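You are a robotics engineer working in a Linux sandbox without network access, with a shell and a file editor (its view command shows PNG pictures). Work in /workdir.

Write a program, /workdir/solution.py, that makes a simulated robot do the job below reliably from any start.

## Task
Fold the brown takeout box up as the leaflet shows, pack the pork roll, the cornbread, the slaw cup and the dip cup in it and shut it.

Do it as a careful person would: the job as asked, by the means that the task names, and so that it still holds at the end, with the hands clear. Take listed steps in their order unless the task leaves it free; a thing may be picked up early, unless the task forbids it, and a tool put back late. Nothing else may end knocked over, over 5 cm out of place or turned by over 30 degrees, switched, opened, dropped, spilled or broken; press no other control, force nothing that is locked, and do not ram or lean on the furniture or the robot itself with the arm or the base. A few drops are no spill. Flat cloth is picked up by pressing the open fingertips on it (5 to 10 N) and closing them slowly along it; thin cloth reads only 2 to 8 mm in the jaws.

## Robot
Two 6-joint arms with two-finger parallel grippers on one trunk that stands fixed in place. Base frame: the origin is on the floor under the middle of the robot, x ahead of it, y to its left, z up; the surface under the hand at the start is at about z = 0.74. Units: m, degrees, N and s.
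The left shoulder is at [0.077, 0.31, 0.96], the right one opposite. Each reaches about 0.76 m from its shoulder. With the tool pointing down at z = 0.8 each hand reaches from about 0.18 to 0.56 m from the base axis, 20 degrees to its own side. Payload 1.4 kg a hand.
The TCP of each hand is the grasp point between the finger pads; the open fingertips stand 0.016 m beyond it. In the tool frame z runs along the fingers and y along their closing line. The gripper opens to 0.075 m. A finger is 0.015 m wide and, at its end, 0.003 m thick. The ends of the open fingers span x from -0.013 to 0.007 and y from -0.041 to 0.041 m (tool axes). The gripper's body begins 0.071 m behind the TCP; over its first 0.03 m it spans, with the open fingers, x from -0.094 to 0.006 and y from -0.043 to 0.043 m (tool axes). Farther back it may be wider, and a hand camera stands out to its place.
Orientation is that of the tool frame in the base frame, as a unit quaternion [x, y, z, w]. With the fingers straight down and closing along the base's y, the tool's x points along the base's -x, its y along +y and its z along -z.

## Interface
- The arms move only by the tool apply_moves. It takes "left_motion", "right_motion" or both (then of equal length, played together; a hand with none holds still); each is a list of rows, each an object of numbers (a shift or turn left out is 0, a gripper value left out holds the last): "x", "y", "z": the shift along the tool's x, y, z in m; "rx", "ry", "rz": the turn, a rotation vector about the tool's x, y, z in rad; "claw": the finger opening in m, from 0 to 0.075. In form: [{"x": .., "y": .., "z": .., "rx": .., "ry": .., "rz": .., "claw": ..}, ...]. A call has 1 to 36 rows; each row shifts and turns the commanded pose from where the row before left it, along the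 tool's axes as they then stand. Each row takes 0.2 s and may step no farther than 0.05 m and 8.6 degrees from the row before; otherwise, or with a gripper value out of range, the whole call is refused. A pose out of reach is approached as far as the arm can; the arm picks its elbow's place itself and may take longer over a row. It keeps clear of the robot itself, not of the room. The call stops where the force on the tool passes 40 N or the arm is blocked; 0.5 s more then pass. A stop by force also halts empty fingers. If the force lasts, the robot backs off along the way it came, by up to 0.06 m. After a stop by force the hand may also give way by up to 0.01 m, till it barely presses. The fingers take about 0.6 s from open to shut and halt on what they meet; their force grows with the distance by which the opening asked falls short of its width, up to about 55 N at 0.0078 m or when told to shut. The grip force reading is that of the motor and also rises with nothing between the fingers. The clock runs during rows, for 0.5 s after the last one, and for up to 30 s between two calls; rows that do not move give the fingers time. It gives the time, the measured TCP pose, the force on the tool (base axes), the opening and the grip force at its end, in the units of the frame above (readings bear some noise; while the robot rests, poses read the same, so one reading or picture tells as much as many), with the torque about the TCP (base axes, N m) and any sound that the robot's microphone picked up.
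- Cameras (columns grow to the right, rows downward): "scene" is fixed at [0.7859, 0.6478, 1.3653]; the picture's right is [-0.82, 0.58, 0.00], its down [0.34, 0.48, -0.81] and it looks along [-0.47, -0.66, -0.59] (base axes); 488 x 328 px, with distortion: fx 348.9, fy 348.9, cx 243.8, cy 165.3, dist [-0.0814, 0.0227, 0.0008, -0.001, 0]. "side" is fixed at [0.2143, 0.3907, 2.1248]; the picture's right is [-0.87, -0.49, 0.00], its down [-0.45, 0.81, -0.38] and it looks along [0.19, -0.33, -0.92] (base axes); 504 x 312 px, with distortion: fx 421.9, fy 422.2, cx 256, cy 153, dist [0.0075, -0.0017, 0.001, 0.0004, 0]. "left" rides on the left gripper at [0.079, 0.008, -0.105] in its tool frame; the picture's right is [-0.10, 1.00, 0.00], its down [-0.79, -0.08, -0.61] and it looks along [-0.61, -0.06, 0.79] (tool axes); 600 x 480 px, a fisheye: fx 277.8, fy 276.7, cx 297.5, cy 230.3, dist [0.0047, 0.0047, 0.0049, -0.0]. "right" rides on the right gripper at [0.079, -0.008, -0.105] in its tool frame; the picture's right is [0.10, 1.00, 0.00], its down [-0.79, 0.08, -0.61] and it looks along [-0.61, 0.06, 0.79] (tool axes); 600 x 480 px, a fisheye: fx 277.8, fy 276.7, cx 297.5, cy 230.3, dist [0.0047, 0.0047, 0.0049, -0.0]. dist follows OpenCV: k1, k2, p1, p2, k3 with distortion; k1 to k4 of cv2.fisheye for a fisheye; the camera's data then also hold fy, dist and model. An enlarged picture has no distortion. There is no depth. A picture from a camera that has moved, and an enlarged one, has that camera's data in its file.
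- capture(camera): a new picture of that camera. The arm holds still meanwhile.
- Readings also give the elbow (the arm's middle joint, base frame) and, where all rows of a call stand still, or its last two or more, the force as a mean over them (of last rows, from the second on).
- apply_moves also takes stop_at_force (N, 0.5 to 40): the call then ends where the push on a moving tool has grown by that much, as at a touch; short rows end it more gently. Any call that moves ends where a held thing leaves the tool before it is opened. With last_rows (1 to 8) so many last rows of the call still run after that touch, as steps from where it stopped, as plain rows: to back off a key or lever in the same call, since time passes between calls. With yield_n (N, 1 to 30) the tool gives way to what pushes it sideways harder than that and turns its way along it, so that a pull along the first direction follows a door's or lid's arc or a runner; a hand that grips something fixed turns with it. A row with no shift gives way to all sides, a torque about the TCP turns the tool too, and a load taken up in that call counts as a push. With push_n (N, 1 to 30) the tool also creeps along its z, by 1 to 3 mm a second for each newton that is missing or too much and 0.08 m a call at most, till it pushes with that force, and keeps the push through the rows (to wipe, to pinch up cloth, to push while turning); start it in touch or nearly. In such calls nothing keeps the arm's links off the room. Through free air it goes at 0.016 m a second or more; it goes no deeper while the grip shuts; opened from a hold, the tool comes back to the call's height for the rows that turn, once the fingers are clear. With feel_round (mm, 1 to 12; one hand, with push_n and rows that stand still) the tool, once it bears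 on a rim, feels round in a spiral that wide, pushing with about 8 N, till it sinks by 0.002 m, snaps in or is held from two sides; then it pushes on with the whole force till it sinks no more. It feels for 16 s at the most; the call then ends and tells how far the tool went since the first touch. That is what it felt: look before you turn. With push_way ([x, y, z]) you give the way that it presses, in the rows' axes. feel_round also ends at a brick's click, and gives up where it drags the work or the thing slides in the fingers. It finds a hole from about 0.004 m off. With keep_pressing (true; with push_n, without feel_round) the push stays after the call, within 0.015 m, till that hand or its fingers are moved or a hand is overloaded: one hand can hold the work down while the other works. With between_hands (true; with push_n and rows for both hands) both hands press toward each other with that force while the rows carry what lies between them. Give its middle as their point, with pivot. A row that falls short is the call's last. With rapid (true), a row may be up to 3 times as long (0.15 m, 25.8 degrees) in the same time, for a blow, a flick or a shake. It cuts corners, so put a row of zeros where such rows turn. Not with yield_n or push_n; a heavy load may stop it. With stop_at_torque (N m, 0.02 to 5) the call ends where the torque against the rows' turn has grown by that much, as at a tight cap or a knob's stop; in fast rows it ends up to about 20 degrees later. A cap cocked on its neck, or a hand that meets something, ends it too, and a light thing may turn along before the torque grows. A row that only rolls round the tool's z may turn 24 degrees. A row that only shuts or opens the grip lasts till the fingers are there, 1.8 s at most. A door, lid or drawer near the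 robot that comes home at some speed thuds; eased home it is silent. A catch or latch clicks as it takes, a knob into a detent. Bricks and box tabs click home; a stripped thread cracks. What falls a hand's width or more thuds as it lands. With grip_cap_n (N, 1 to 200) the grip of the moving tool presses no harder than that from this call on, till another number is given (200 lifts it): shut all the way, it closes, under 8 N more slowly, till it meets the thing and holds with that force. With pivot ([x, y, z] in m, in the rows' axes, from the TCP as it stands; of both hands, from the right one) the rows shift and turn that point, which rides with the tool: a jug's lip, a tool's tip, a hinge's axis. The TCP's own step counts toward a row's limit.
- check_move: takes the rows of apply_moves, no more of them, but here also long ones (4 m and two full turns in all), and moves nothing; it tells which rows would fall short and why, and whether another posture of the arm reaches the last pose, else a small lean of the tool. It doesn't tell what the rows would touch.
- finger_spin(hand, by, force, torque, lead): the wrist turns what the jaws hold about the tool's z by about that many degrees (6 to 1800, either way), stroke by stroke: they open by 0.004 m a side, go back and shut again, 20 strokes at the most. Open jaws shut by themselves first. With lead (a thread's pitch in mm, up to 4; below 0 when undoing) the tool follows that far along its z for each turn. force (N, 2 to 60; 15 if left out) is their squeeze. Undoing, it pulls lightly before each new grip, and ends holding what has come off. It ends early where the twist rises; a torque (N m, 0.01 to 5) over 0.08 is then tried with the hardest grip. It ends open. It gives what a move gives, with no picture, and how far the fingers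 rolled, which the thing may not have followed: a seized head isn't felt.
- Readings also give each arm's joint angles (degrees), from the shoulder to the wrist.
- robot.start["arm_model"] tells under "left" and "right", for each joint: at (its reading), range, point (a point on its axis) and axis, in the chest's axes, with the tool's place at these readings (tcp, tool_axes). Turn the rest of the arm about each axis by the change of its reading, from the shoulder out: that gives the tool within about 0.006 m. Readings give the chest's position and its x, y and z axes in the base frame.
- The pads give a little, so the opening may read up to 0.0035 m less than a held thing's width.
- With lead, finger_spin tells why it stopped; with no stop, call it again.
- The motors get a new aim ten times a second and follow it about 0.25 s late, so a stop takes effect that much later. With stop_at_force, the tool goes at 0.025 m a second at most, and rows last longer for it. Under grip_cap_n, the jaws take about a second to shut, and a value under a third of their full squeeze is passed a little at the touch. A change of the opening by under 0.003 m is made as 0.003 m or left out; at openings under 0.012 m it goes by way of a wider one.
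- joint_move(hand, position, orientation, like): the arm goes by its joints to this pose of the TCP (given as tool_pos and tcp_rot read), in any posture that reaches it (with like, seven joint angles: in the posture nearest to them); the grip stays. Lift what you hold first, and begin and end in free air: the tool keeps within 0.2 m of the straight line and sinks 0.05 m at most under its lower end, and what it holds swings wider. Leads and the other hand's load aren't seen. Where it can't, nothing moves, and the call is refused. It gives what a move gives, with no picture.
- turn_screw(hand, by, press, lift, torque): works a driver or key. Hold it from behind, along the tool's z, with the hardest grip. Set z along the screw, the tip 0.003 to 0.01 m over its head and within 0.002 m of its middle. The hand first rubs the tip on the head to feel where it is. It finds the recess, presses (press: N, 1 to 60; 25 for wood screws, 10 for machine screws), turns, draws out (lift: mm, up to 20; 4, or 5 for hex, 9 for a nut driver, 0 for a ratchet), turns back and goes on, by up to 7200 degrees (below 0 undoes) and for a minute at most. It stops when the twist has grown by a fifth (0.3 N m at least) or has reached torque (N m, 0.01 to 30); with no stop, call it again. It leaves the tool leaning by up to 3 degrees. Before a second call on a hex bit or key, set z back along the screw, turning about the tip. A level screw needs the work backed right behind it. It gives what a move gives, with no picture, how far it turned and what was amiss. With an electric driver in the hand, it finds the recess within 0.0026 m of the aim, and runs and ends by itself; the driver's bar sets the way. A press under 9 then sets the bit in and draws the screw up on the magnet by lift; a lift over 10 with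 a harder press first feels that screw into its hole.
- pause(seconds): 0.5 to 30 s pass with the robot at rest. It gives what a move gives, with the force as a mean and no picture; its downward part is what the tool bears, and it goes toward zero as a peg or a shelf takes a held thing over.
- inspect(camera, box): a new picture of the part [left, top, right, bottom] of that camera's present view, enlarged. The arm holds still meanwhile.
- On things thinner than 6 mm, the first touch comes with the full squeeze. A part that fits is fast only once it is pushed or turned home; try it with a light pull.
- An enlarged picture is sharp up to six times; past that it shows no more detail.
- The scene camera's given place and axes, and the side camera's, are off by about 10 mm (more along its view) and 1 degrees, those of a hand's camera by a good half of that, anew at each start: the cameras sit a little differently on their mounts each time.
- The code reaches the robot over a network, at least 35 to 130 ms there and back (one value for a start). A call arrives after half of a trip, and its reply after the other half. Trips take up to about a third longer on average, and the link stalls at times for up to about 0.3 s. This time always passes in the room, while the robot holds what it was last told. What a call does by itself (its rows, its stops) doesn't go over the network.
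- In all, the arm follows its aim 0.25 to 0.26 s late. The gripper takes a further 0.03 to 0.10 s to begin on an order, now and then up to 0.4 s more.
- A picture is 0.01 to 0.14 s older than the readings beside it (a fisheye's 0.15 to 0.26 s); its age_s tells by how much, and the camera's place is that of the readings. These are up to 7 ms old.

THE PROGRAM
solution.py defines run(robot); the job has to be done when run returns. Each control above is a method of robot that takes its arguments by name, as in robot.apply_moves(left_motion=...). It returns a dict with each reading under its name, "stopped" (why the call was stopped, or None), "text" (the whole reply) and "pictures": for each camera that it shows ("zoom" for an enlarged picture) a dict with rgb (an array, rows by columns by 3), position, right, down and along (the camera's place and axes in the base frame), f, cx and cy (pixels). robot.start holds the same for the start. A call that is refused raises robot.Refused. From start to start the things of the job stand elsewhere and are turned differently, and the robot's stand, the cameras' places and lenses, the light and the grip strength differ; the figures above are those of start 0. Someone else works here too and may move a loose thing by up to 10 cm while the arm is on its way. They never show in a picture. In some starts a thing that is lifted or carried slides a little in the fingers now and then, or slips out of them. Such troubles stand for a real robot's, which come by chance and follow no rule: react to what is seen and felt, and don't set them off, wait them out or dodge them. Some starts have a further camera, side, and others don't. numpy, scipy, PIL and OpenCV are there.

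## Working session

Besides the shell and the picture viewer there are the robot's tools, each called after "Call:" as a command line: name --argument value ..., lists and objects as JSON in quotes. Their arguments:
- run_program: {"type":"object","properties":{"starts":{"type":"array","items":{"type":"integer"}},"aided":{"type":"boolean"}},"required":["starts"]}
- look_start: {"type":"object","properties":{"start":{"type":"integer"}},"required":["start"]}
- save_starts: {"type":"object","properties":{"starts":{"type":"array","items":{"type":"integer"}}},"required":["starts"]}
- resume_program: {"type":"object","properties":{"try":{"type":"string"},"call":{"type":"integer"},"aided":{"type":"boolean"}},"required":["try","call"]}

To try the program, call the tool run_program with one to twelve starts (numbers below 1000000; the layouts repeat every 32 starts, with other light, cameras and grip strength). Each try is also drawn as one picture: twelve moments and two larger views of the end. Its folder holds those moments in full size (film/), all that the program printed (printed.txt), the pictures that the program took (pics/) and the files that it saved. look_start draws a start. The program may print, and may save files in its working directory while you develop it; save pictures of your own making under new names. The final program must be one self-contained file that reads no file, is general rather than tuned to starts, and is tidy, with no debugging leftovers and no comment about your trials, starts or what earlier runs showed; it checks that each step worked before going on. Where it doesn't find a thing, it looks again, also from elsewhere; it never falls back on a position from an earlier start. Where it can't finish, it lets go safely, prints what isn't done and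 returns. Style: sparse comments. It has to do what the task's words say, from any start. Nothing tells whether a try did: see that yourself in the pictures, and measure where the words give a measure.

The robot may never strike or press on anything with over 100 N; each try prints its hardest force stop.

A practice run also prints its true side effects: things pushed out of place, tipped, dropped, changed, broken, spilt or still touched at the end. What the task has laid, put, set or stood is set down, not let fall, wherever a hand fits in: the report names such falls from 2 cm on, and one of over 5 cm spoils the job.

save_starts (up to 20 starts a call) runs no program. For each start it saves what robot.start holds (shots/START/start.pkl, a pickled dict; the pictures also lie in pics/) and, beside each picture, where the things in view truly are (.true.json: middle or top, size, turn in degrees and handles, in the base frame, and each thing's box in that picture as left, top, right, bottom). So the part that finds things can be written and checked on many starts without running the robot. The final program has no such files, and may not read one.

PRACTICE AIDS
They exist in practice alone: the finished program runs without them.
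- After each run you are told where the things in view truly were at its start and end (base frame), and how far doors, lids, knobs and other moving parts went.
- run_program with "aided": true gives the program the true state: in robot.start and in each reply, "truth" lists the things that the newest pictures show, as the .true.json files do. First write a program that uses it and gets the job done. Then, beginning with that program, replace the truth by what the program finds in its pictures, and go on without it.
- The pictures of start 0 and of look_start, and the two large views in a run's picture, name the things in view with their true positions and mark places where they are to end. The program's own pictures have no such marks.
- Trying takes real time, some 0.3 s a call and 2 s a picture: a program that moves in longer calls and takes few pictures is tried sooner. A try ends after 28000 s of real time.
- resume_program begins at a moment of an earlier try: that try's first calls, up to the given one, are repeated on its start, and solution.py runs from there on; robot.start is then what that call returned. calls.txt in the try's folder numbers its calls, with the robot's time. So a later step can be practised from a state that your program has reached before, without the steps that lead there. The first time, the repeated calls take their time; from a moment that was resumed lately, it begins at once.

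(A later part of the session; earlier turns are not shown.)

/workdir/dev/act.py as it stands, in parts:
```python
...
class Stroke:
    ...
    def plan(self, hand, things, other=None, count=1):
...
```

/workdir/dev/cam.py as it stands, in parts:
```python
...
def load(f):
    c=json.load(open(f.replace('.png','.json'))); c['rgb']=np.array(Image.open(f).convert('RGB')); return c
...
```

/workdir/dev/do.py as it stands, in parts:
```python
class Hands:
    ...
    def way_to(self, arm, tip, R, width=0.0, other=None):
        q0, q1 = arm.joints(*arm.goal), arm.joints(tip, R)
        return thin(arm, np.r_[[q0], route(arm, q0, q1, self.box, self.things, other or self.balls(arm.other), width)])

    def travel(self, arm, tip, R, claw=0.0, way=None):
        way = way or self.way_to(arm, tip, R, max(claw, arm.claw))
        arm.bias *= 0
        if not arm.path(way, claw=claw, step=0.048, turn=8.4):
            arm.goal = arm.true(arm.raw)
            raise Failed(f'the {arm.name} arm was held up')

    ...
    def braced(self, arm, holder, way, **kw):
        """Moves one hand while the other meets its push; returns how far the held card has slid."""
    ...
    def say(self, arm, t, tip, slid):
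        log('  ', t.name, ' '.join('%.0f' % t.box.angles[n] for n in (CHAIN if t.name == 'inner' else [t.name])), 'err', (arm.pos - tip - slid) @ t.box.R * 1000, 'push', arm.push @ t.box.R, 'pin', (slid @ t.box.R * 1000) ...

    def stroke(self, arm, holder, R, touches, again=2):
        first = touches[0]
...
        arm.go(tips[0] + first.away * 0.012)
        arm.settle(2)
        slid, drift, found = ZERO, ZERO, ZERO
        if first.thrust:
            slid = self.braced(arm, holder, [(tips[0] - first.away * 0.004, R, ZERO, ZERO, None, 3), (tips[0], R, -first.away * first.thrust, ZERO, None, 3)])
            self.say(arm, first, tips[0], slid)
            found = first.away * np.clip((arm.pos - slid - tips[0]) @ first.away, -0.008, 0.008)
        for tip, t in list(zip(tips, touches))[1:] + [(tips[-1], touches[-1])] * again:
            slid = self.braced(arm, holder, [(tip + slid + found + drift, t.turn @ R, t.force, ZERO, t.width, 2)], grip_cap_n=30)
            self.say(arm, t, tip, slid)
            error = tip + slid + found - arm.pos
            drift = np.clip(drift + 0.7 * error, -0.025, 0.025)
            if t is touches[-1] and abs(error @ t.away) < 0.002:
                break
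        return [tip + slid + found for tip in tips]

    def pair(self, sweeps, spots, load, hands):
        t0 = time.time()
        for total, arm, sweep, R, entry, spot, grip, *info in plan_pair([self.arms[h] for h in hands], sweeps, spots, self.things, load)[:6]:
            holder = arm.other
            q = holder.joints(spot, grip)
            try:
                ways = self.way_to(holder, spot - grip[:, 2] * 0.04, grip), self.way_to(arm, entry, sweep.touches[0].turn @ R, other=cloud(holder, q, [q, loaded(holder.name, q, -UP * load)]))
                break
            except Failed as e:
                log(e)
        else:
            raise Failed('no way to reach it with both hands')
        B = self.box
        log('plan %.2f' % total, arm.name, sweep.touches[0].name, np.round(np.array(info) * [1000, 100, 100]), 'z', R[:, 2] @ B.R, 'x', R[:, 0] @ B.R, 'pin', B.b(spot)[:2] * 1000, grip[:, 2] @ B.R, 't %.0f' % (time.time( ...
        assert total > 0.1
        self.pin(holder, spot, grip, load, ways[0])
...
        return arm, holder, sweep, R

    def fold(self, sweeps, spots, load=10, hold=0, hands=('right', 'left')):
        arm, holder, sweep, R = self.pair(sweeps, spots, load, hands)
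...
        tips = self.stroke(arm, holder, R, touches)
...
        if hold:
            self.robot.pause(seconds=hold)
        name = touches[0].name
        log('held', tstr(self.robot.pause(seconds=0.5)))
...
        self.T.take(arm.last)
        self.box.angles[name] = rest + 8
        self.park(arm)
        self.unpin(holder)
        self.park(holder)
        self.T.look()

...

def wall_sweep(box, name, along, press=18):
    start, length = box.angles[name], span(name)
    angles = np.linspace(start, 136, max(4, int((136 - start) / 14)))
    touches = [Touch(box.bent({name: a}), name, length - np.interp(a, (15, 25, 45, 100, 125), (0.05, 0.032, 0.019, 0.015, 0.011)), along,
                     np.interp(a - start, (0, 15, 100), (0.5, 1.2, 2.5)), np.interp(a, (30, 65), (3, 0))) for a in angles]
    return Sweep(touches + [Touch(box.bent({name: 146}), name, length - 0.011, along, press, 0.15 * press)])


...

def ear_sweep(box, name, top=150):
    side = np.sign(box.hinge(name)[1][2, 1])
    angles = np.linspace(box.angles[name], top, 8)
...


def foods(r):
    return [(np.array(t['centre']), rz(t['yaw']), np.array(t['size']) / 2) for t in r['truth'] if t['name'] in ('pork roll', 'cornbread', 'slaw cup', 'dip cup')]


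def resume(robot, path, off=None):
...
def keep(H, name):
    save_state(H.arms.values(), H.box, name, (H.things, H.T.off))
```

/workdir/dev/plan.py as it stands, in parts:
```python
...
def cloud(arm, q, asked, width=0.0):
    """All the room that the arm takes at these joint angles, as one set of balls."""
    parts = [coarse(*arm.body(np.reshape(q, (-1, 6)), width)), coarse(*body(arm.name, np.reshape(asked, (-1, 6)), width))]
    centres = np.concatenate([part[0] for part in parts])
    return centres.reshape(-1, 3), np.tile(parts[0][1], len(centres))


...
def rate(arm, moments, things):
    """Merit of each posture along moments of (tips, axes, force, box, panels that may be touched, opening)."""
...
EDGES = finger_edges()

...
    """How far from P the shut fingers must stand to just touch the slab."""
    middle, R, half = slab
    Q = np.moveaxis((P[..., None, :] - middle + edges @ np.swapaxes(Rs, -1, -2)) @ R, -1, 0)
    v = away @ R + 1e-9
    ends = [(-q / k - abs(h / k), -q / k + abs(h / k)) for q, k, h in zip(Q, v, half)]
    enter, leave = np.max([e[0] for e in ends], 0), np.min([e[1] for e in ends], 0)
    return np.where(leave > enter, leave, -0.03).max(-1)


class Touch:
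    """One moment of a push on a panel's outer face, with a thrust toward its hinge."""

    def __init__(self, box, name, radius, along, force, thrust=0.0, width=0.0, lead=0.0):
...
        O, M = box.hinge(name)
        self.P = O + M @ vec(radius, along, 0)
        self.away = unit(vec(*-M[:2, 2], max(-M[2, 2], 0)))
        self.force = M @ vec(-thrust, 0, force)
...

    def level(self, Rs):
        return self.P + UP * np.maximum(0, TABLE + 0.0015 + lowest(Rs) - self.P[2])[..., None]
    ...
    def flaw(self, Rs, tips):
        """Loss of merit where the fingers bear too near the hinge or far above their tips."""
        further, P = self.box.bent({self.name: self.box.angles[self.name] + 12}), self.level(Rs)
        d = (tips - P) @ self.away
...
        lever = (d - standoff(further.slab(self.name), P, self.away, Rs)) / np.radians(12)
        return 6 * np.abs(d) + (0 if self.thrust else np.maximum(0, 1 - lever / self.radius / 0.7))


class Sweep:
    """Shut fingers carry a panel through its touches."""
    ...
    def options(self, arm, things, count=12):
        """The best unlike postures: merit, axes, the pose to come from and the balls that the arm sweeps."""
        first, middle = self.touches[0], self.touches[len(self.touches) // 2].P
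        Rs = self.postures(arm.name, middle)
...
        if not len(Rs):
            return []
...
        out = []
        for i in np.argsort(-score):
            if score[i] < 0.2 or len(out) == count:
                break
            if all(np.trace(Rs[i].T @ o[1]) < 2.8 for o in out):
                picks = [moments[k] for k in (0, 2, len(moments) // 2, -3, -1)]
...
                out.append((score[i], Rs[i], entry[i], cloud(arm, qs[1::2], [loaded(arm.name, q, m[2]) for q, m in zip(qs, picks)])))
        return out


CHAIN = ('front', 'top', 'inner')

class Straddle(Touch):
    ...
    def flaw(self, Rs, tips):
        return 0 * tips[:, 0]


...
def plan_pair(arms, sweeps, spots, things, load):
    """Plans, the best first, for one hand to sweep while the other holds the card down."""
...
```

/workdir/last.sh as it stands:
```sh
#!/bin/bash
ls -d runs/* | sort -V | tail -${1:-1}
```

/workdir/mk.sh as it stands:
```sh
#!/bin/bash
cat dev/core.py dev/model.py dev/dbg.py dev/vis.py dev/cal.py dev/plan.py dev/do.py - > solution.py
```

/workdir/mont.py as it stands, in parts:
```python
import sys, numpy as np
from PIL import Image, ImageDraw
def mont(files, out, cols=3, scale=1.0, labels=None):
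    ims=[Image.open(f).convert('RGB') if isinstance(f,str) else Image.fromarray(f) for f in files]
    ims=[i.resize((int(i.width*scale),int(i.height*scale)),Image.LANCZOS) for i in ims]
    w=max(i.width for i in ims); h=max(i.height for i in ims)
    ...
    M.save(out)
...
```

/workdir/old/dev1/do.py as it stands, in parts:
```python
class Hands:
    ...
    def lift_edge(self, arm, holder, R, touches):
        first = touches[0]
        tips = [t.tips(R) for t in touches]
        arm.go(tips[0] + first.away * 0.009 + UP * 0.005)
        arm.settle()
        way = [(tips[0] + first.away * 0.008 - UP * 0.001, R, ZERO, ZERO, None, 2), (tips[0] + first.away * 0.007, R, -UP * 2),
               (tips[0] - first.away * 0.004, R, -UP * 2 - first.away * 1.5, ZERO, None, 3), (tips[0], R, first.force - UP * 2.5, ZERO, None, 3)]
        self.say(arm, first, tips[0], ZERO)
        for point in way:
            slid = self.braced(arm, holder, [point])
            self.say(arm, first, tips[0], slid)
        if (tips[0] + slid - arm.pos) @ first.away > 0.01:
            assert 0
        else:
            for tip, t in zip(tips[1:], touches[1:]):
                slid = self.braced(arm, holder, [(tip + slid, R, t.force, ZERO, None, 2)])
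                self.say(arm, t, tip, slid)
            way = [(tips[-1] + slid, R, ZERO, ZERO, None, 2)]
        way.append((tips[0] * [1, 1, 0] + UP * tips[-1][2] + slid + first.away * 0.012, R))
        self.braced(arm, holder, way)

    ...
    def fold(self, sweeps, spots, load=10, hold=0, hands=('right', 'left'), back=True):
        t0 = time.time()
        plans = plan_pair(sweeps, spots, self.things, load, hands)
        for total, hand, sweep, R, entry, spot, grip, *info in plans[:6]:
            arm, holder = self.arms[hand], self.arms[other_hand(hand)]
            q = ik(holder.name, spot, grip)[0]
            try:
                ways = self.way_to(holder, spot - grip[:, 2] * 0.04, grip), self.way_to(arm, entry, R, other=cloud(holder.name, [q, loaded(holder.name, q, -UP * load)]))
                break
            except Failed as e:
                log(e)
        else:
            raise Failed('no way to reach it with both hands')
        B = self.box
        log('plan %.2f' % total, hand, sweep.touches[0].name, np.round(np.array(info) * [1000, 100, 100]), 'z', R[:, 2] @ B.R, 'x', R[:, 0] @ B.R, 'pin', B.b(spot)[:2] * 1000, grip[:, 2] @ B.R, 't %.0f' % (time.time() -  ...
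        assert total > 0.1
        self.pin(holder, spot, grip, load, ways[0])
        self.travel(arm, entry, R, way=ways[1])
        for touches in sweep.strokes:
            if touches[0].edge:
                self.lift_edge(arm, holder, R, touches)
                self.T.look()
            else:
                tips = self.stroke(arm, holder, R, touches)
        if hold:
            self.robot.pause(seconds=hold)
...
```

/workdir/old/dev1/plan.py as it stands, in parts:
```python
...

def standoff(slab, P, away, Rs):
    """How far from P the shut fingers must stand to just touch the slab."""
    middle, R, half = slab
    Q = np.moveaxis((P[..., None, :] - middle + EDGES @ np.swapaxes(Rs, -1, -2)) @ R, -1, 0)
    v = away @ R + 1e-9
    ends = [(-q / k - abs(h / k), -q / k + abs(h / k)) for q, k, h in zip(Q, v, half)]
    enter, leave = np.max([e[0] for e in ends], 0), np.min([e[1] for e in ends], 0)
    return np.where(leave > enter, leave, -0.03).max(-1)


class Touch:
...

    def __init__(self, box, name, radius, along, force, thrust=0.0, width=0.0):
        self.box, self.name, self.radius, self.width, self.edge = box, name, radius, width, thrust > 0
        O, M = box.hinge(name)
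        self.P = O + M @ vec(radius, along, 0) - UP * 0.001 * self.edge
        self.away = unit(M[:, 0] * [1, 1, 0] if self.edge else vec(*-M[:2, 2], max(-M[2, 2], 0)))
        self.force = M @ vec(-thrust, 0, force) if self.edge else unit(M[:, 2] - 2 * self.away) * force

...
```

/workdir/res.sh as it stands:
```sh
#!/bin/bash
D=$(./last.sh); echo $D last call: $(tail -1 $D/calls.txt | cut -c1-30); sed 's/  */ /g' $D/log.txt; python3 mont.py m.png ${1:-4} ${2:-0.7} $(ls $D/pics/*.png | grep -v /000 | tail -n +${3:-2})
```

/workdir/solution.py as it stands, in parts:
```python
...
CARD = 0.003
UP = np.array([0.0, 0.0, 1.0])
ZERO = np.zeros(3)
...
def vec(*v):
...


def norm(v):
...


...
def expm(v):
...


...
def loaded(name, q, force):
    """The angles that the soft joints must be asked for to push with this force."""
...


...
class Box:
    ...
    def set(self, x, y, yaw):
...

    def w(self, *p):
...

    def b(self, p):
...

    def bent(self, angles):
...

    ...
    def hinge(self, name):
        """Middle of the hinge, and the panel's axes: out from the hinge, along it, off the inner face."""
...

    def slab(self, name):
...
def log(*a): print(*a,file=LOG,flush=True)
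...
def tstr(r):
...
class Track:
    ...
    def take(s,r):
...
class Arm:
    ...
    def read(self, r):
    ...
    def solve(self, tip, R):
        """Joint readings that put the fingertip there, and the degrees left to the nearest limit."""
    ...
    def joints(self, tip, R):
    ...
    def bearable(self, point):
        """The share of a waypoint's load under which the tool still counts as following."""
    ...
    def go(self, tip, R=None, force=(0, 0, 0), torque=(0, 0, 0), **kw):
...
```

```bash
cd /workdir && ./res.sh 3 0.6 1 | cut -c1-170
```

```text
runs/060_start17 last call: 278 534.0 s capture
DRAG right 1.00 [ 0. 50. 3.] [ 0. 0. -1.] [1. 0. 0.]
 left [-10. -50. 0.] 4.4 push [ -0.2 -0.4 -10. ] [410 -213 741 175 t0] lbe=-1 lfe=-1 ls=80 rbe=-1 rfe=-1 rs=80
 left [-6.9 1.7 0. ] -1.1 push [-1.5 -5.3 -9.1] [405 -249 741 176 t0] lbe=-1 lfe=-1 ls=80 rbe=-1 rs=80
 left [-4. -0.1 0. ] -0.8 push [-4.5 0.7 -9.5] [405 -250 741 176 t0] lbe=-1 lfe=-1 ls=80 rbe=-1 rs=80
 box [ 405.3 -263. ] -179.2 off [ 5.9 -0.3 0.6] [405 -250 741 176 t0] lbe=-1 lfe=-1 ls=80 rbe=-1 rfe=-1 rs=80
LOOK [405 -250 741 176 t0] lbe=-1 ls=80 rbe=-1 rfe=-1 rs=80
plan 0.73 right near [54. 97. 87.] z [-0.2 -0.3 -0.9] x [-0.1 -0.9 0.3] pin [ 40. -130.] [ 0.2 0.6 -0.8] t 2
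 near 99 err [-3.3 -1.7 0.1] push [-1.3 -0.1 -0.9] pin [2.8 1.2] [405 -250 742 176 t0] lbe=-1 lfe=-1 ls=80 rbe=-1 rfe=-1 rs=101
 near 117 err [ 6.4 -0.1 -1.3] push [-1.6 0.4 -0.7] pin [2.4 1.2] [405 -250 742 176 t0] lbe=-1 lfe=-1 ls=80 rbe=-1 rfe=-1 rs=108
 near 136 err [ 6.3 0.2 -1.1] push [-2.5 -0.5 -2.9] pin [1.8 1.1] [405 -250 742 176 t0] lbe=-1 lfe=-1 ls=80 rbe=-1 rfe=-1 rs=128
 near 145 err [ 6.3 0.8 -2.1] push [ -3.8 -1.5 -10.8] pin [2.3 1.6] [405 -250 741 176 t0] lbe=-1 lfe=-1 ls=80 rbe=-3 rfe=-4 rs=138
 near 154 err [10.1 1.6 2. ] push [ -4.7 -4.7 -24.1] pin [1.3 1. ] [405 -250 741 176 t0] lbe=-1 lfe=-1 ls=80 rbe=-10 rfe=-10 rs=142
 near 154 err [10.6 0.8 -0.8] push [ -4.8 -5.3 -25.2] pin [0.4 0.6] [405 -249 741 176 t0] lbe=-1 lfe=-1 ls=80 rbe=-18 rfe=-18 rs=146
 near 154 err [ 8.7 0.9 -1.1] push [ -5.1 -5.9 -26.3] pin [0.4 0.3] [405 -249 741 176 t0] lbe=-1 lfe=-1 ls=80 rbe=-25 rfe=-25 rs=148
held [405 -249 741 177 t0] lbe=-1 lfe=-1 ls=80 rbe=-73 rfe=-73 rs=161
LOOK [405 -249 742 177 t0] lbe=-1 ls=80 rbe=-37 rfe=-37 rs=94
plan 0.77 right far [47. 95. 91.] z [-0.2 -0. -1. ] x [ 0.6 0.8 -0.1] pin [ 40. -130.] [-0.4 -0.2 -0.9] t 3
 far 99 err [ 3.7 1.5 -7.4] push [ 1.9 -0.6 3.6] pin [-0.6 -0.4] [405 -250 742 176 t0] lbe=-1 lfe=-1 ls=107 rbe=-37 rfe=-37 rs=94
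 far 117 err [-6.5 1.3 1.2] push [ 2.4 -0.7 2.4] pin [-0.5 -0. ] [404 -250 742 176 t0] lbe=-1 lfe=-1 ls=109 rbe=-37 rfe=-37 rs=94
 far 136 err [-8.7 1. 4.1] push [ 3. -0.7 1.3] pin [-0.5 -0. ] [404 -250 742 176 t0] lbe=-1 lfe=-1 ls=124 rbe=-37 rfe=-37 rs=94
 far 145 err [-5.1 0.4 0.6] push [ 4. -1. -4.2] pin [-1. 0.2] [404 -250 741 176 t0] lbe=-3 lfe=-4 ls=138 rbe=-37 rfe=-37 rs=94
 far 154 err [-16.1 -2.5 -1.3] push [ 4.9 -1.1 -8.1] pin [-0.8 0.3] [404 -250 741 176 t0] lbe=-6 lfe=-6 ls=139 rbe=-37 rfe=-37 rs=94
 far 154 err [-15.7 -2.1 -0.9] push [ 6.6 -1.2 -5.6] pin [-0.8 0.3] [404 -250 741 176 t0] lbe=-7 lfe=-7 ls=139 rbe=-37 rfe=-37 rs=94
 far 154 err [-15.6 -1.9 -1. ] push [ 7. -1.1 -4.7] pin [-0.6 0.1] [404 -250 741 176 t0] lbe=-7 lfe=-7 ls=140 rbe=-37 rfe=-37 rs=94
held [403 -250 741 176 t0] lbe=-7 lfe=-7 ls=140 rbe=-37 rfe=-37 rs=94
LOOK [403 -250 742 176 t0] lbe=-1 ls=83 rbe=-37 rfe=-37 rs=94
plan 0.82 right near back ear [72. 94. 94.] z [-0. -0.3 -0.9] x [ 0.1 -0.9 0.3] pin [ 50. -170.] [-0.2 -0. -1. ] t 1
 near back ear -10 err [0.3 0.2 0.8] push [-0.1 -0.5 -0.8] pin [-0.1 -0.1] [403 -250 742 176 t0] lfe=-1 rbe=-9 rfe=-37 rs=94
 near back ear 17 err [-1.2 -0.9 -1. ] push [-0.5 -0.9 -0.7] pin [0.1 0.2] [403 -250 742 176 t0] lfe=-1 rbe=15 rfe=-37 rs=94
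 near back ear 43 err [ 1.6 0.4 -0.1] push [-1. -1.7 -1.3] pin [0.7 0.6] [403 -250 742 176 t0] bw=-1 lfe=-1 rbe=36 rfe=-37 rs=94
 near back ear 70 err [ 1.5 2.1 -0.9] push [-1.3 -2.3 -1.6] pin [0.7 0.4] [405 -249 742 176 t0] bw=-1 lfe=-1 lid=1 rbe=61 rfe=-37 rs=93
 near back ear 97 err [-1.6 -0.2 1.5] push [-0.3 -1.4 -0.4] pin [0.2 0. ] [405 -249 742 177 t0] bw=-1 lbe=-1 lid=1 rbe=95 rfe=-37 rs=92
 near back ear 123 err [0.4 0.3 1.5] push [-0.2 -2. -1.3] pin [-0.2 -0.2] [405 -249 742 177 t0] bw=-1 lfe=-1 lid=1 rbe=123 rfe=-37 rs=91
 near back ear 150 err [-0.3 0.2 -0.6] push [ 0.1 -1.6 -1.1] pin [-0.4 -0.5] [405 -249 742 177 t0] bw=-1 lfe=-1 rbe=150 rfe=-37 rs=89
held [405 -249 742 177 t0] bw=-1 lfe=-1 rbe=150 rfe=-37 rs=89
LOOK [405 -249 742 177 t0] bw=-1 lbe=-1 ls=83 rbe=87 rfe=-36 rs=88
plan 0.79 right far back ear [64. 94. 94.] z [ 0. 0. -1.] x [-0.2 -1. 0. ] pin [ 50. -170.] [ 0. 0. -1.] t 1
 far back ear 21 err [-1.8 -1. -2. ] push [0.9 1. 1.9] pin [0. 0.] [404 -249 742 176 t0] lbe=9 lfe=-1 ls=95 rfe=-36
 far back ear 42 err [-4.7 1.6 1. ] push [1.3 0.6 1.6] pin [0. 0.2] [403 -249 742 176 t0] bw=-1 lbe=13 lfe=-1 ls=100 rfe=-36
 far back ear 64 err [-11.2 9. 2.5] push [ 2. -1.2 1.3] pin [ 0.4 -0.1] [401 -249 743 175 t1] bw=-2 fw=1 lbe=14 lfe=-1 lid=1 ls=104 rfe=-36
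 far back ear 85 err [-16.7 10.7 6.1] push [ 2.8 -2.7 0.3] pin [ 2.3 -1.1] [398 -248 743 175 t1] bw=-4 fw=1 lbe=18 lfe=-1 lid=3 ls=107 rfe=-36
 far back ear 107 err [-11.7 7.7 4. ] push [ 3. -3.2 0.1] pin [ 5.6 -6.5] [388 -242 742 173 t0] bw=-2 lbe=9 lfe=-1 ls=110 rbe=87 rfe=-36
 far back ear 128 err [ -4.1 -10.3 1.1] push [ 2.3 -2. -0.3] pin [ 6.6 -7.1] [384 -242 742 172 t0] bw=-1 lbe=5 lfe=-1 ls=112 rbe=87 rfe=-36 rs=88
 far back ear 150 err [ 3.4 -6.2 -0.7] push [ 1.4 -1.9 -2.5] pin [ 6.4 -7.3] [384 -242 742 172 t0] bw=-1 lbe=5 lfe=-1 ls=111 rbe=87 rfe=-36 rs=88
held [384 -242 742 172 t0] bw=-1 lbe=5 lfe=-1 ls=111 rbe=87 rfe=-36 rs=88
LOOK [378 -245 742 170 t0] lbe=5 ls=83 rbe=87 rfe=-36 rs=88
plan 0.85 left near front ear [46. 91. 97.] z [ 0. 0.6 -0.8] x [ 0. -0.8 -0.6] pin [0. 0.] [-0. -0.2 -1. ] t 3
 near front ear -10 err [1.8 2. 2.3] push [-0.5 0.7 -2. ] pin [-0.1 -0. ] [378 -245 741 170 t0] lbe=5 lfe=-1 ls=83 rbe=87 rfe=-13 rs=88
 near front ear 17 err [-0.3 2.6 1.2] push [-0.6 0.2 -1.5] pin [ 0.1 -0.2] [378 -245 741 170 t0] lbe=5 lfe=-1 ls=83 rbe=87 rfe=9 rs=92
 near front ear 43 err [2.4 2.6 0.1] push [-1. -0. -1.1] pin [ 0.1 -0.2] [378 -245 741 170 t0] lbe=5 lfe=-1 ls=83 rbe=87 rfe=36 rs=92
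 near front ear 70 err [ 4.1 -0.9 -0.8] push [-1.1 0.4 -1.3] pin [ 0.1 -0.4] [378 -245 741 170 t0] lbe=5 lfe=-1 ls=83 rbe=87 rfe=63 rs=92
 near front ear 97 err [-4.6 -4.8 -2. ] push [-0.1 1.5 -1.6] pin [-0. -0.4] [378 -245 741 170 t0] lbe=5 lfe=-1 ls=83 rbe=87 rfe=88 rs=92
 near front ear 123 err [-2.5 -0.2 1.3] push [ 0.1 1.7 -2. ] pin [-0. -0.3] [378 -245 741 170 t0] lbe=5 lfe=-1 ls=83 rbe=87 rfe=119 rs=88
 near front ear 150 err [0.2 0.7 1.5] push [ 0. 2.4 -2.8] pin [-0.3 -0.3] [378 -245 741 170 t0] lbe=5 lfe=-1 ls=83 rbe=87 rfe=149 rs=86
held [378 -245 741 170 t0] lbe=5 lfe=-1 ls=83 rbe=87 rfe=150 rs=86
LOOK [378 -245 741 170 t0] lbe=5 ls=83 rbe=87 rfe=87 rs=86
plan 0.78 left far front ear [50. 87. 97.] z [-0.4 0.5 -0.8] x [ 0.1 -0.8 -0.6] pin [-0. 60.] [-0.1 -0.2 -1. ] t 5
 far front ear 21 err [-2.3 -3.4 -5.7] push [ 2.4 -0.7 3. ] pin [-0. -0.3] [378 -245 741 170 t0] lbe=5 lfe=14 ls=93 rbe=87 rfe=87 rs=86
 far front ear 42 err [-5.6 -5.1 -3.2] push [ 3.9 -0.4 4.1] pin [-0.2 -0.9] [378 -244 742 170 t0] fw=-1 lbe=5 lfe=20 ls=98 rbe=87 rfe=86 rs=86 top=1
 far front ear 64 err [-10.7 -10.7 1.8] push [4.4 1.1 3.6] pin [-0. -1.] [377 -244 743 170 t1] bw=1 fw=-3 iw=1 lbe=5 lfe=28 ls=100 rbe=87 rfe=86 rs=86 top=2
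 far front ear 85 err [-19.3 -25.1 2.9] push [4.3 5.2 1.1] pin [ 0. -0.7] [377 -245 743 170 t1] bw=1 fw=-3 iw=1 lbe=5 lfe=31 ls=98 rbe=87 rfe=86 rs=86 top=2
 far front ear 107 err [20.8 31.6 3.7] push [-0.3 1. -1. ] pin [ 0.1 -0.4] [377 -245 741 170 t0] iw=1 lbe=5 lfe=58 ls=84 rbe=87 rfe=86 rs=86 top=1
 far front ear 128 err [2.8 6.3 1.9] push [-0.4 0.5 -0.9] pin [ 0.2 -0.4] [377 -245 741 170 t0] iw=1 lbe=5 lfe=56 ls=83 rbe=87 rfe=86 rs=86 top=1
 far front ear 150 err [1.3 1.3 2.6] push [-1.2 0.9 -1.7] pin [ 0.3 -0.3] [377 -245 741 170 t0] iw=1 lbe=5 lfe=56 ls=83 rbe=87 rfe=86 rs=86 top=1
held [377 -245 741 170 t0] iw=1 lbe=5 lfe=56 ls=83 rbe=87 rfe=86 rs=86 top=1
LOOK [377 -245 741 170 t0] lbe=5 ls=82 rbe=87 rfe=86 rs=86
```

```bash
cd /workdir
python3 - <<'E'
s=open('/workdir/dev/plan.py').read()
s=s.replace('''def standoff(slab, P, away, Rs):''','''def standoff(slab, P, away, Rs, edges=EDGES):''').replace("middle + EDGES @","middle + edges @")
s=s.replace('''force, thrust=0.0, width=0.0):
        self.box, self.name, self.radius, self.width, self.thrust = box, name, radius, width, thrust''','''force, thrust=0.0, width=0.0, lead=0.0):
        self.box, self.name, self.radius, self.width, self.thrust, self.lead = box, name, radius, width, thrust, lead''')
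s=s.replace('''        self.force = M @ vec(-thrust, 0, force)

    def level''','''        self.force = M @ vec(-thrust, 0, force)
        self.turn = expm(np.cross(UP, self.away) * np.radians(lead))

    def level''')
s=s.replace('''        lever = (d - standoff(further.slab(self.name), P, self.away, Rs)) / np.radians(12)
''','''        if self.lead:
            return 40 * (d - standoff(self.box.slab(self.name), P, self.away, Rs, EDGES[:20])) + 6 * np.abs(d)
        lever = (d - standoff(further.slab(self.name), P, self.away, Rs)) / np.radians(12)
''')
a=s.index("        Rs = Rs[arm.solve(middle, Rs)[1] > 3]"); b=s.index("CHAIN = ")
s=s[:a]+'''        Rs = Rs[arm.solve(middle, self.touches[len(self.touches) // 2].turn @ Rs)[1] > 3]
        if not len(Rs):
            return []
        axes = [t.turn @ Rs for t in self.touches]
        tips = [t.tips(R) for t, R in zip(self.touches, axes)]
        entry = tips[0] + first.away * 0.012 - axes[0][..., 2] * 0.045
        moments = [(entry, axes[0], ZERO, first.box, (), 0), (tips[0] + first.away * 0.012, axes[0], ZERO, first.box, self.touched, 0)]
        moments += [(tip, R, t.force, t.box, self.touched, t.width) for tip, R, t in zip(tips, axes, self.touches)]
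        flaws = [t.flaw(R, tip) for tip, R, t in zip(tips, axes, self.touches)]
        score = rate(arm, moments, things) - np.max(flaws[1:], 0) - 0.1 * (1 + Rs[:, 2, 2])
        out = []
        for i in np.argsort(-score):
            if score[i] < 0.2 or len(out) == count:
                break
            if all(np.trace(Rs[i].T @ o[1]) < 2.8 for o in out):
                picks = [moments[k] for k in (0, 2, len(moments) // 2, -3, -1)]
                qs = [arm.joints(m[0][i], m[1][i]) for m in picks]
                out.append((score[i], Rs[i], entry[i], cloud(arm, qs[1::2], [loaded(arm.name, q, m[2]) for q, m in zip(qs, picks)])))
        return out


'''+s[b:]
open('/workdir/dev/plan.py','w').write(s)
s=open('/workdir/dev/do.py').read()
s=s.replace("tips = [t.tips(R) for t in touches]\n        arm.go(tips[0] + first.away * 0.012)","tips = [t.tips(t.turn @ R) for t in touches]\n        arm.go(tips[0] + first.away * 0.012)")
s=s.replace("[(tip + slid + found + drift, R, t.force, ZERO, t.width, 2)]","[(tip + slid + found + drift, t.turn @ R, t.force, ZERO, t.width, 2)]")
s=s.replace("self.way_to(arm, entry, R, other=","self.way_to(arm, entry, sweep.touches[0].turn @ R, other=")
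s=s.replace("self.travel(arm, entry, R, way=ways[1])","self.travel(arm, entry, sweep.touches[0].turn @ R, way=ways[1])")
a=s.index("    def fold("); b=s.index("        self.T.take(arm.last)")
s=s[:a]+'''    def fold(self, sweeps, spots, load=10, hold=0, hands=('right', 'left')):
        arm, holder, sweep, R = self.pair(sweeps, spots, load, hands)
        touches = [t for t in sweep.touches if norm(t.force) < 8]
        tips = self.stroke(arm, holder, R, touches)
        for t in sweep.touches[len(touches):]:
            for share in (0.5, 1, 1, 1, 1, 1, 1):
                force = t.force * min(share, arm.bearable((arm.pos, R, t.force, ZERO)))
                slid = self.braced(arm, holder, [(arm.pos, R, force, ZERO, None, 3)])
                self.say(arm, t, tips[-1], slid)
        if hold:
            self.robot.pause(seconds=hold)
        name = touches[0].name
        log('held', tstr(self.robot.pause(seconds=0.5)))
        rest = 0.5 * sweep.touches[-1].box.angles[name]
        way = [(tip, t.turn @ R) for tip, t in zip(tips, touches) if t.box.angles[name] > rest - 18][::-1]
        self.braced(arm, holder, way + [(way[-1][0] - way[-1][1][:, 2] * 0.05, way[-1][1])])
'''+s[b:]
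s=s.replace("[Touch(box.bent({name: a}), name, length - 0.01, along, f, 0.4 * f) for a, f in ((145, press / 2), (154, press * 0.93))]","[Touch(box.bent({name: 146}), name, length - 0.011, along, press, 0.15 * press)]").replace("press=15","press=18")
a=s.index("    side = np.sign(box.hinge(name)"); b=s.index("def foods")
s=s[:a]+'''    side = np.sign(box.hinge(name)[1][2, 1])
    angles = np.linspace(box.angles[name], top, 8)
    return Sweep([Touch(box.bent({name: a}), name, 0.044, -side * 0.012, np.interp(a - angles[0], (0, 30, 150), (0, 0.5, 0.8)), lead=14) for a in angles])


'''+s[b:]
open('/workdir/dev/do.py','w').write(s)
E
./mk.sh <<'E'
def run(robot):
    H,L,R,B=resume(robot,'/workdir/runs/060_start17/s2.pkl')
    try:
        for n in ('far',):
            H.fold([wall_sweep(B,n,a) for a in (-0.03,0,0.03)],[B.w(x,y,CARD) for x in (-0.04,0.04) for y in (-0.17,-0.13,-0.06,0,0.13,0.2)],load=10,hold=0)
        keep(H,'s2')
        for n in ('near back ear','far back ear','near front ear','far front ear'):
            ys=(-0.17,-0.12,-0.06) if 'back' in n else (0.06,0.12,0.2)
            H.fold([ear_sweep(B,n)],[B.w(x,y,CARD) for x in (-0.05,0,0.05) for y in ys+(0,)],load=8,hold=2,hands=('right','left') if 'back' in n else ('left','right'))
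            keep(H,'s3')
    except (Failed,AssertionError) as e:
        log('FAIL',e)
    robot.capture(camera='scene')
E
cat > t.py <<'E'
from solution import *
class Rb:
    start=pickle.load(open('shots/17/start.pkl','rb'))
rb=Rb(); rb.start['truth']=[]
H,L,R,B=resume(rb,'/workdir/runs/060_start17/s2.pkl')
np.set_printoptions(precision=2)
def show(ps):
    for p in ps[:1]: print(p[1].name,'%.2f'%p[0],p[3][:,2]@B.R,p[3][:,0]@B.R,np.array(p[-3:]))
show(plan_pair([R,L],[wall_sweep(B,'far',a) for a in (-0.03,0,0.03)],[B.w(x,y,CARD) for x in (-0.04,0.04) for y in (-0.17,-0.13,-0.06,0,0.13,0.2)],H.things,10))
B.angles.update({'far':92,'far back ear':-35,'far front ear':-35})
for n in ('near back ear','far back ear','near front ear','far front ear'):
    ys=(-0.17,-0.12,-0.06) if 'back' in n else (0.06,0.12,0.2)
    sw=ear_sweep(B,n); print(n,B.b(sw.touches[3].P)*1000, sw.touches[0].turn@-UP@B.R)
    show(plan_pair([R,L] if 'back' in n else [L,R],[sw],[B.w(x,y,CARD) for x in (-0.05,0,0.05) for y in ys+(0,)],H.things,8)); B.angles[n]=87
E
python3 t.py; grep -n "capture" runs/060_start17/calls.txt | cut -c1-60 | tail -9
```

```text
right 0.45 [-0.17 -0.03 -0.98] [ 0.97  0.16 -0.17] [0.04 0.95 0.84]
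near back ear [ 70.4  120.31  14.25] [-0.19  0.14 -0.97]
right 0.83 [ 0.07 -0.16 -0.98] [ 0.05 -0.99  0.16] [0.07 0.95 0.94]
far back ear [-70.37 119.8   15.42] [ 0.2   0.14 -0.97]
right 0.58 [-0.31 -0.15 -0.94] [-0.22 -0.95  0.22] [0.05 0.72 0.83]
near front ear [  70.37 -120.28   14.25] [-0.19 -0.14 -0.97]
left 0.78 [ 0.03  0.5  -0.87] [ 0.3  -0.83 -0.47] [0.05 0.88 0.97]
far front ear [ -70.37 -119.8    15.42] [ 0.2  -0.14 -0.97]
right -0.96 [-0.48  0.14 -0.87] [ 0.68 -0.56 -0.47] [0.02 0.44 0.09]
138:138 285.2 s capture
147:147 297.7 s capture
170:170 341.5 s capture
192:192 383.9 s capture
213:213 420.7 s capture
233:233 458.0 s capture
254:254 495.1 s capture
277:277 533.9 s capture
278:278 534.0 s capture
```

View /workdir/m2.png

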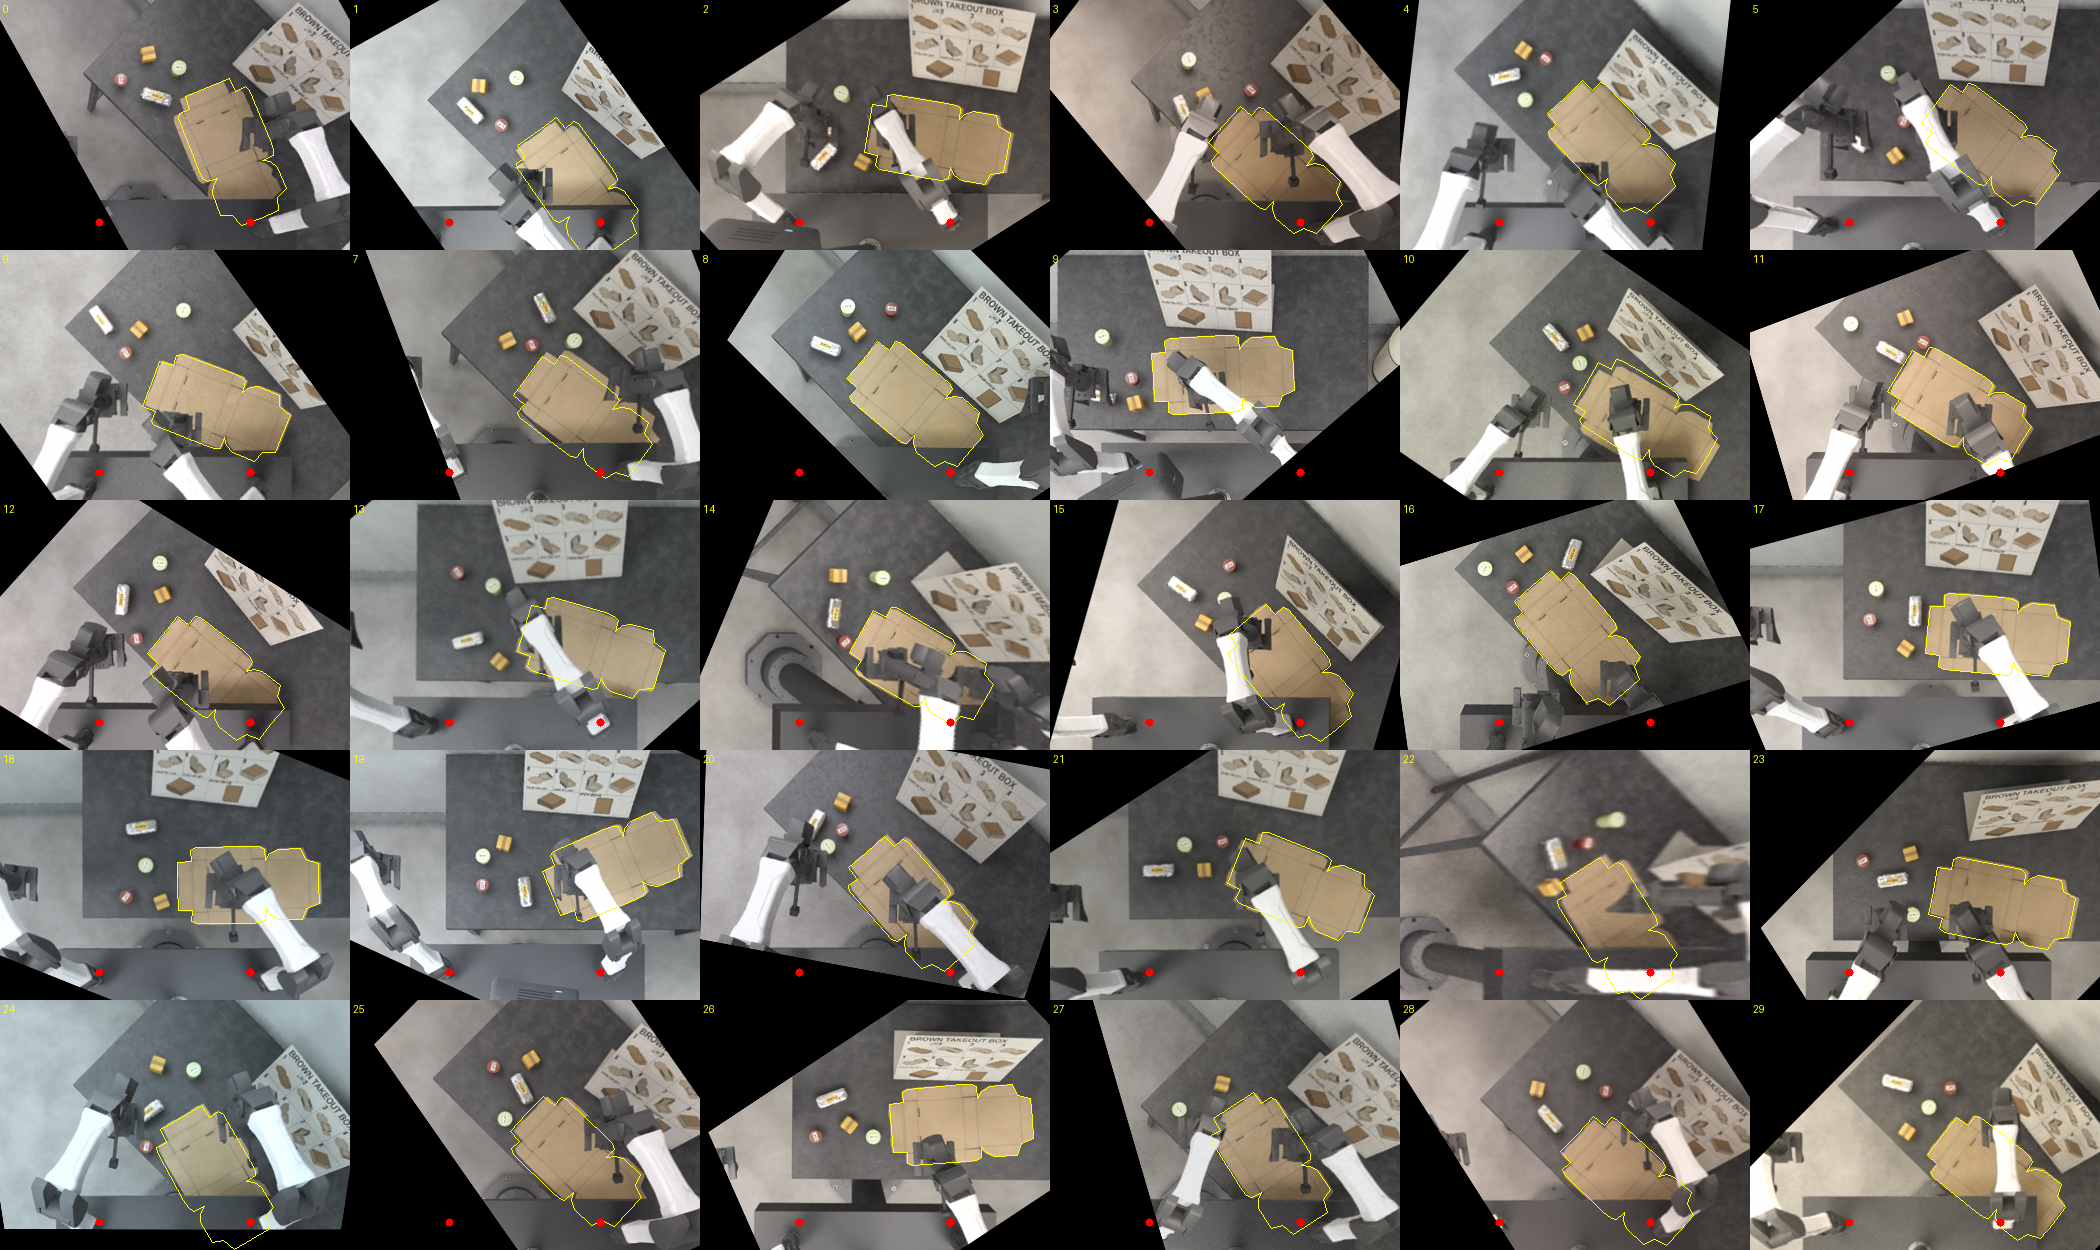

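```bash
cd /workdir && cat lay.py | cut -c1-220
```

```text
import json,glob,pickle,numpy as np,cv2
exec(open('dev/core.py').read())
HALF=np.array([(0,-202),(95.9,-202),(99,-145.5),(142.3,-147.7),(152.5,-128),(154.4,88.8),(152.5,128),(142.3,147.7),(97.2,150.7),(124,169),(141.5,200.4),(141.5,293.3),(97.2,310.2),(80,362),(0,362)])/1000
OUT=np.r_[HALF,HALF[-2:0:-1]*[-1,1]]
def things(n):
    o={}
    for f in glob.glob(f'shots/{n}/pics/*.true.json')+glob.glob(f'shots/{n}/*.true.json'):
        d=json.load(open(f)); d=d if isinstance(d,list) else d.get('things',d)
        for t in d: o.setdefault(t['name'],t)
    return o
if __name__=='__main__':
    import sys; sys.path.insert(0,'dev'); import cam
    tiles=[]
    for n in range(31):
        o=things(n); b=o['brown takeout box']; c=np.array(b['centre'][:2]); yaw=b['yaw']%360
        print(n,c,yaw,[(k[:4],(np.round((np.array(o[k]['centre'][:2])-c)@rz(yaw)[:2,:2]*100).astype(int)).tolist()) for k in ('pork roll','cornbread','slaw cup','dip cup') if k in o])
        cm=cam.load(glob.glob(f'shots/{n}/pics/*side.png')[0]); res=0.004
        im=cam.ortho(cm,(0,0),180,(-0.95,0.05),(-0.7,0.7),res,0.74).copy()
        px=lambda p:(int((0.7-p[1])/res),int((0.95-p[0])/res))
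        cv2.polylines(im,[np.array([px(c+rz(yaw)[:2,:2]@p) for p in OUT])],True,(255,255,0),1)
        for s in (1,-1): cv2.circle(im,px((0.06,0.3*s)),4,(255,0,0),-1)
        tiles.append(im)
    from mont import mont
    mont(tiles[:30],'m2.png',6,1.0,[str(i) for i in range(30)])
```

```bash
cd /workdir && python3 - <<'E'
s=open('/workdir/dev/do.py').read()
s=s.replace("def ear_sweep(box, name, top=150):","def ear_sweep(box, name, lead, top=150):").replace("lead=14)","lead=lead)")
open('/workdir/dev/do.py','w').write(s)
E
./mk.sh <<'E'
def run(robot):
    H,L,R,B=resume(robot,'/workdir/runs/060_start17/s2.pkl')
    try:
        for n in ('far',):
            H.fold([wall_sweep(B,n,a) for a in (-0.03,0,0.03)],[B.w(x,y,CARD) for x in (-0.04,0.04) for y in (-0.17,-0.13,-0.06,0,0.13,0.2)],load=10,hold=0)
        keep(H,'s2')
        for n in ('near back ear','far back ear','near front ear','far front ear'):
            H.fold([ear_sweep(B,n,l) for l in (14,6)],[B.w(x,y,CARD) for x in (-0.05,0.05) for y in (-.18,-.12,-.05,.05,.12,.2)],load=8,hold=2,hands=('right','left') if 'back' in n else ('left','right'))
            keep(H,'s3')
    except (Failed,AssertionError) as e:
        log('FAIL',e)
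    robot.capture(camera='scene')
E
cat > t.py <<'E'
from solution import *
class Rb:
    start=pickle.load(open('shots/17/start.pkl','rb'))
rb=Rb(); rb.start['truth']=[]
H,L,R,B=resume(rb,'/workdir/runs/060_start17/s2.pkl')
np.set_printoptions(precision=2)
def show(ps):
    for p in ps[:1]: print(p[1].name,'%.2f'%p[0],p[2].touches[0].lead,p[3][:,2]@B.R,p[3][:,0]@B.R,B.b(p[5]),np.array(p[-3:]))
B.angles.update({'far':92,'far back ear':87,'far front ear':-35,'near back ear':87,'near front ear':87})
for c in ((B.c[0],B.c[1],B.yaw),(.40,-.15,180),(.38,-.1,180),(.42,-.1,135),(.40,-.12,150)):
  B.set(*c); print(c)
  for n in ('far front ear',):
    for a in (L,R):
      t=time.time(); show(plan_pair([a],[ear_sweep(B,n,l) for l in (14,6)],[B.w(x,y,CARD) for x in (-0.05,0.05) for y in (-.18,-.12,-.05,.05,.12,.2)],H.things if c[1]<-.2 else [],8)); print('   %.1f s'%(time.time()-t))
E
python3 t.py
```

```text
(np.float64(0.408884123263221), np.float64(-0.25028892625126753), np.float64(176.59261477454055))
   0.1 s
right 0.42 14 [-0.31 -0.13 -0.94] [ 0.09  0.98 -0.17] [ 0.05 -0.18  0.01] [0.06 0.58 0.89]
   2.3 s
(0.4, -0.15, 180)
left 0.44 6 [-0.21  0.61 -0.77] [-0.26 -0.79 -0.56] [0.05 0.05 0.  ] [0.05 0.6  0.97]
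   2.4 s
right 0.13 14 [-0.42 -0.27 -0.87] [ 0.22  0.9  -0.38] [ 0.05 -0.18  0.01] [0.05 0.34 0.86]
   2.2 s
(0.38, -0.1, 180)
left 0.72 6 [-0.08  0.64 -0.77] [ 0.18 -0.75 -0.64] [ 0.05 -0.12  0.01] [0.05 0.82 0.93]
   2.8 s
right 0.07 14 [-0.26 -0.43 -0.87] [-0.2   0.9  -0.38] [ 0.05 -0.18  0.01] [0.05 0.28 0.92]
   2.5 s
(0.42, -0.1, 135)
   0.1 s
   0.2 s
(0.4, -0.12, 150)
   0.1 s
right 0.02 6 [-0.26 -0.43 -0.87] [ 0.45  0.74 -0.5 ] [ 0.05 -0.12  0.01] [0.04 0.24 0.9 ]
   2.0 s
```

```bash
cd /workdir && python3 - <<'E'
s=open('/workdir/dev/plan.py').read()
s=s.replace("return 40 * (d - standoff(self.box.slab(self.name), P, self.away, Rs, EDGES[:20])) + 6 * np.abs(d)","return 15 * (d - standoff(self.box.slab(self.name), P, self.away, Rs, EDGES[:20])) + 6 * np.abs(d)")
open('/workdir/dev/plan.py','w').write(s)
E
./mk.sh <<'E'
def run(robot):
    H,L,R,B=resume(robot,'/workdir/runs/060_start17/s2.pkl')
    try:
        for n in ('far',):
            H.fold([wall_sweep(B,n,a) for a in (-0.03,0,0.03)],[B.w(x,y,CARD) for x in (-0.04,0.04) for y in (-0.17,-0.13,-0.06,0,0.13,0.2)],load=10,hold=0)
        keep(H,'s2')
        for n in ('near back ear','far back ear','near front ear','far front ear'):
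            H.fold([ear_sweep(B,n,l) for l in (12,1)],[B.w(x,y,CARD) for x in (-0.05,0.05) for y in (-.18,-.12,-.05,.05,.12,.2)],load=8,hold=2,hands=('right','left') if 'back' in n else ('left','right'))
            keep(H,'s3')
    except (Failed,AssertionError) as e:
        log('FAIL',e)
    robot.capture(camera='scene')
E
sed -i 's/for l in (14,6)/for l in (12,1)/' t.py; python3 t.py
```

```text
(np.float64(0.408884123263221), np.float64(-0.25028892625126753), np.float64(176.59261477454055))
   0.1 s
right 0.64 12 [-0.21 -0.27 -0.94] [-0.25  0.94 -0.22] [ 0.05 -0.18  0.01] [0.05 0.76 0.89]
   2.9 s
(0.4, -0.15, 180)
left 0.69 1 [-0.21  0.61 -0.77] [ 0.08 -0.77 -0.63] [0.05 0.05 0.  ] [0.06 0.81 0.97]
   2.6 s
right 0.57 12 [-0.42 -0.27 -0.87] [ 0.73  0.46 -0.5 ] [ 0.05 -0.18  0.01] [0.05 0.7  0.92]
   3.2 s
(0.38, -0.1, 180)
left 0.76 1 [-0.08  0.64 -0.77] [ 0.18 -0.75 -0.64] [ 0.05 -0.12  0.01] [0.05 0.85 0.93]
   4.2 s
right 0.46 12 [-0.26 -0.43 -0.87] [-0.2   0.9  -0.38] [ 0.05 -0.18  0.01] [0.05 0.61 0.92]
   2.7 s
(0.42, -0.1, 135)
   0.1 s
right 0.33 1 [-0.16 -0.47 -0.87] [ 0.28  0.82 -0.5 ] [ 0.05 -0.12  0.01] [0.05 0.5  0.91]
   1.0 s
(0.4, -0.12, 150)
   0.2 s
right 0.46 12 [-0.1  -0.49 -0.87] [-0.5   0.78 -0.38] [ 0.05 -0.18  0.01] [0.05 0.61 0.92]
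   2.8 s
```

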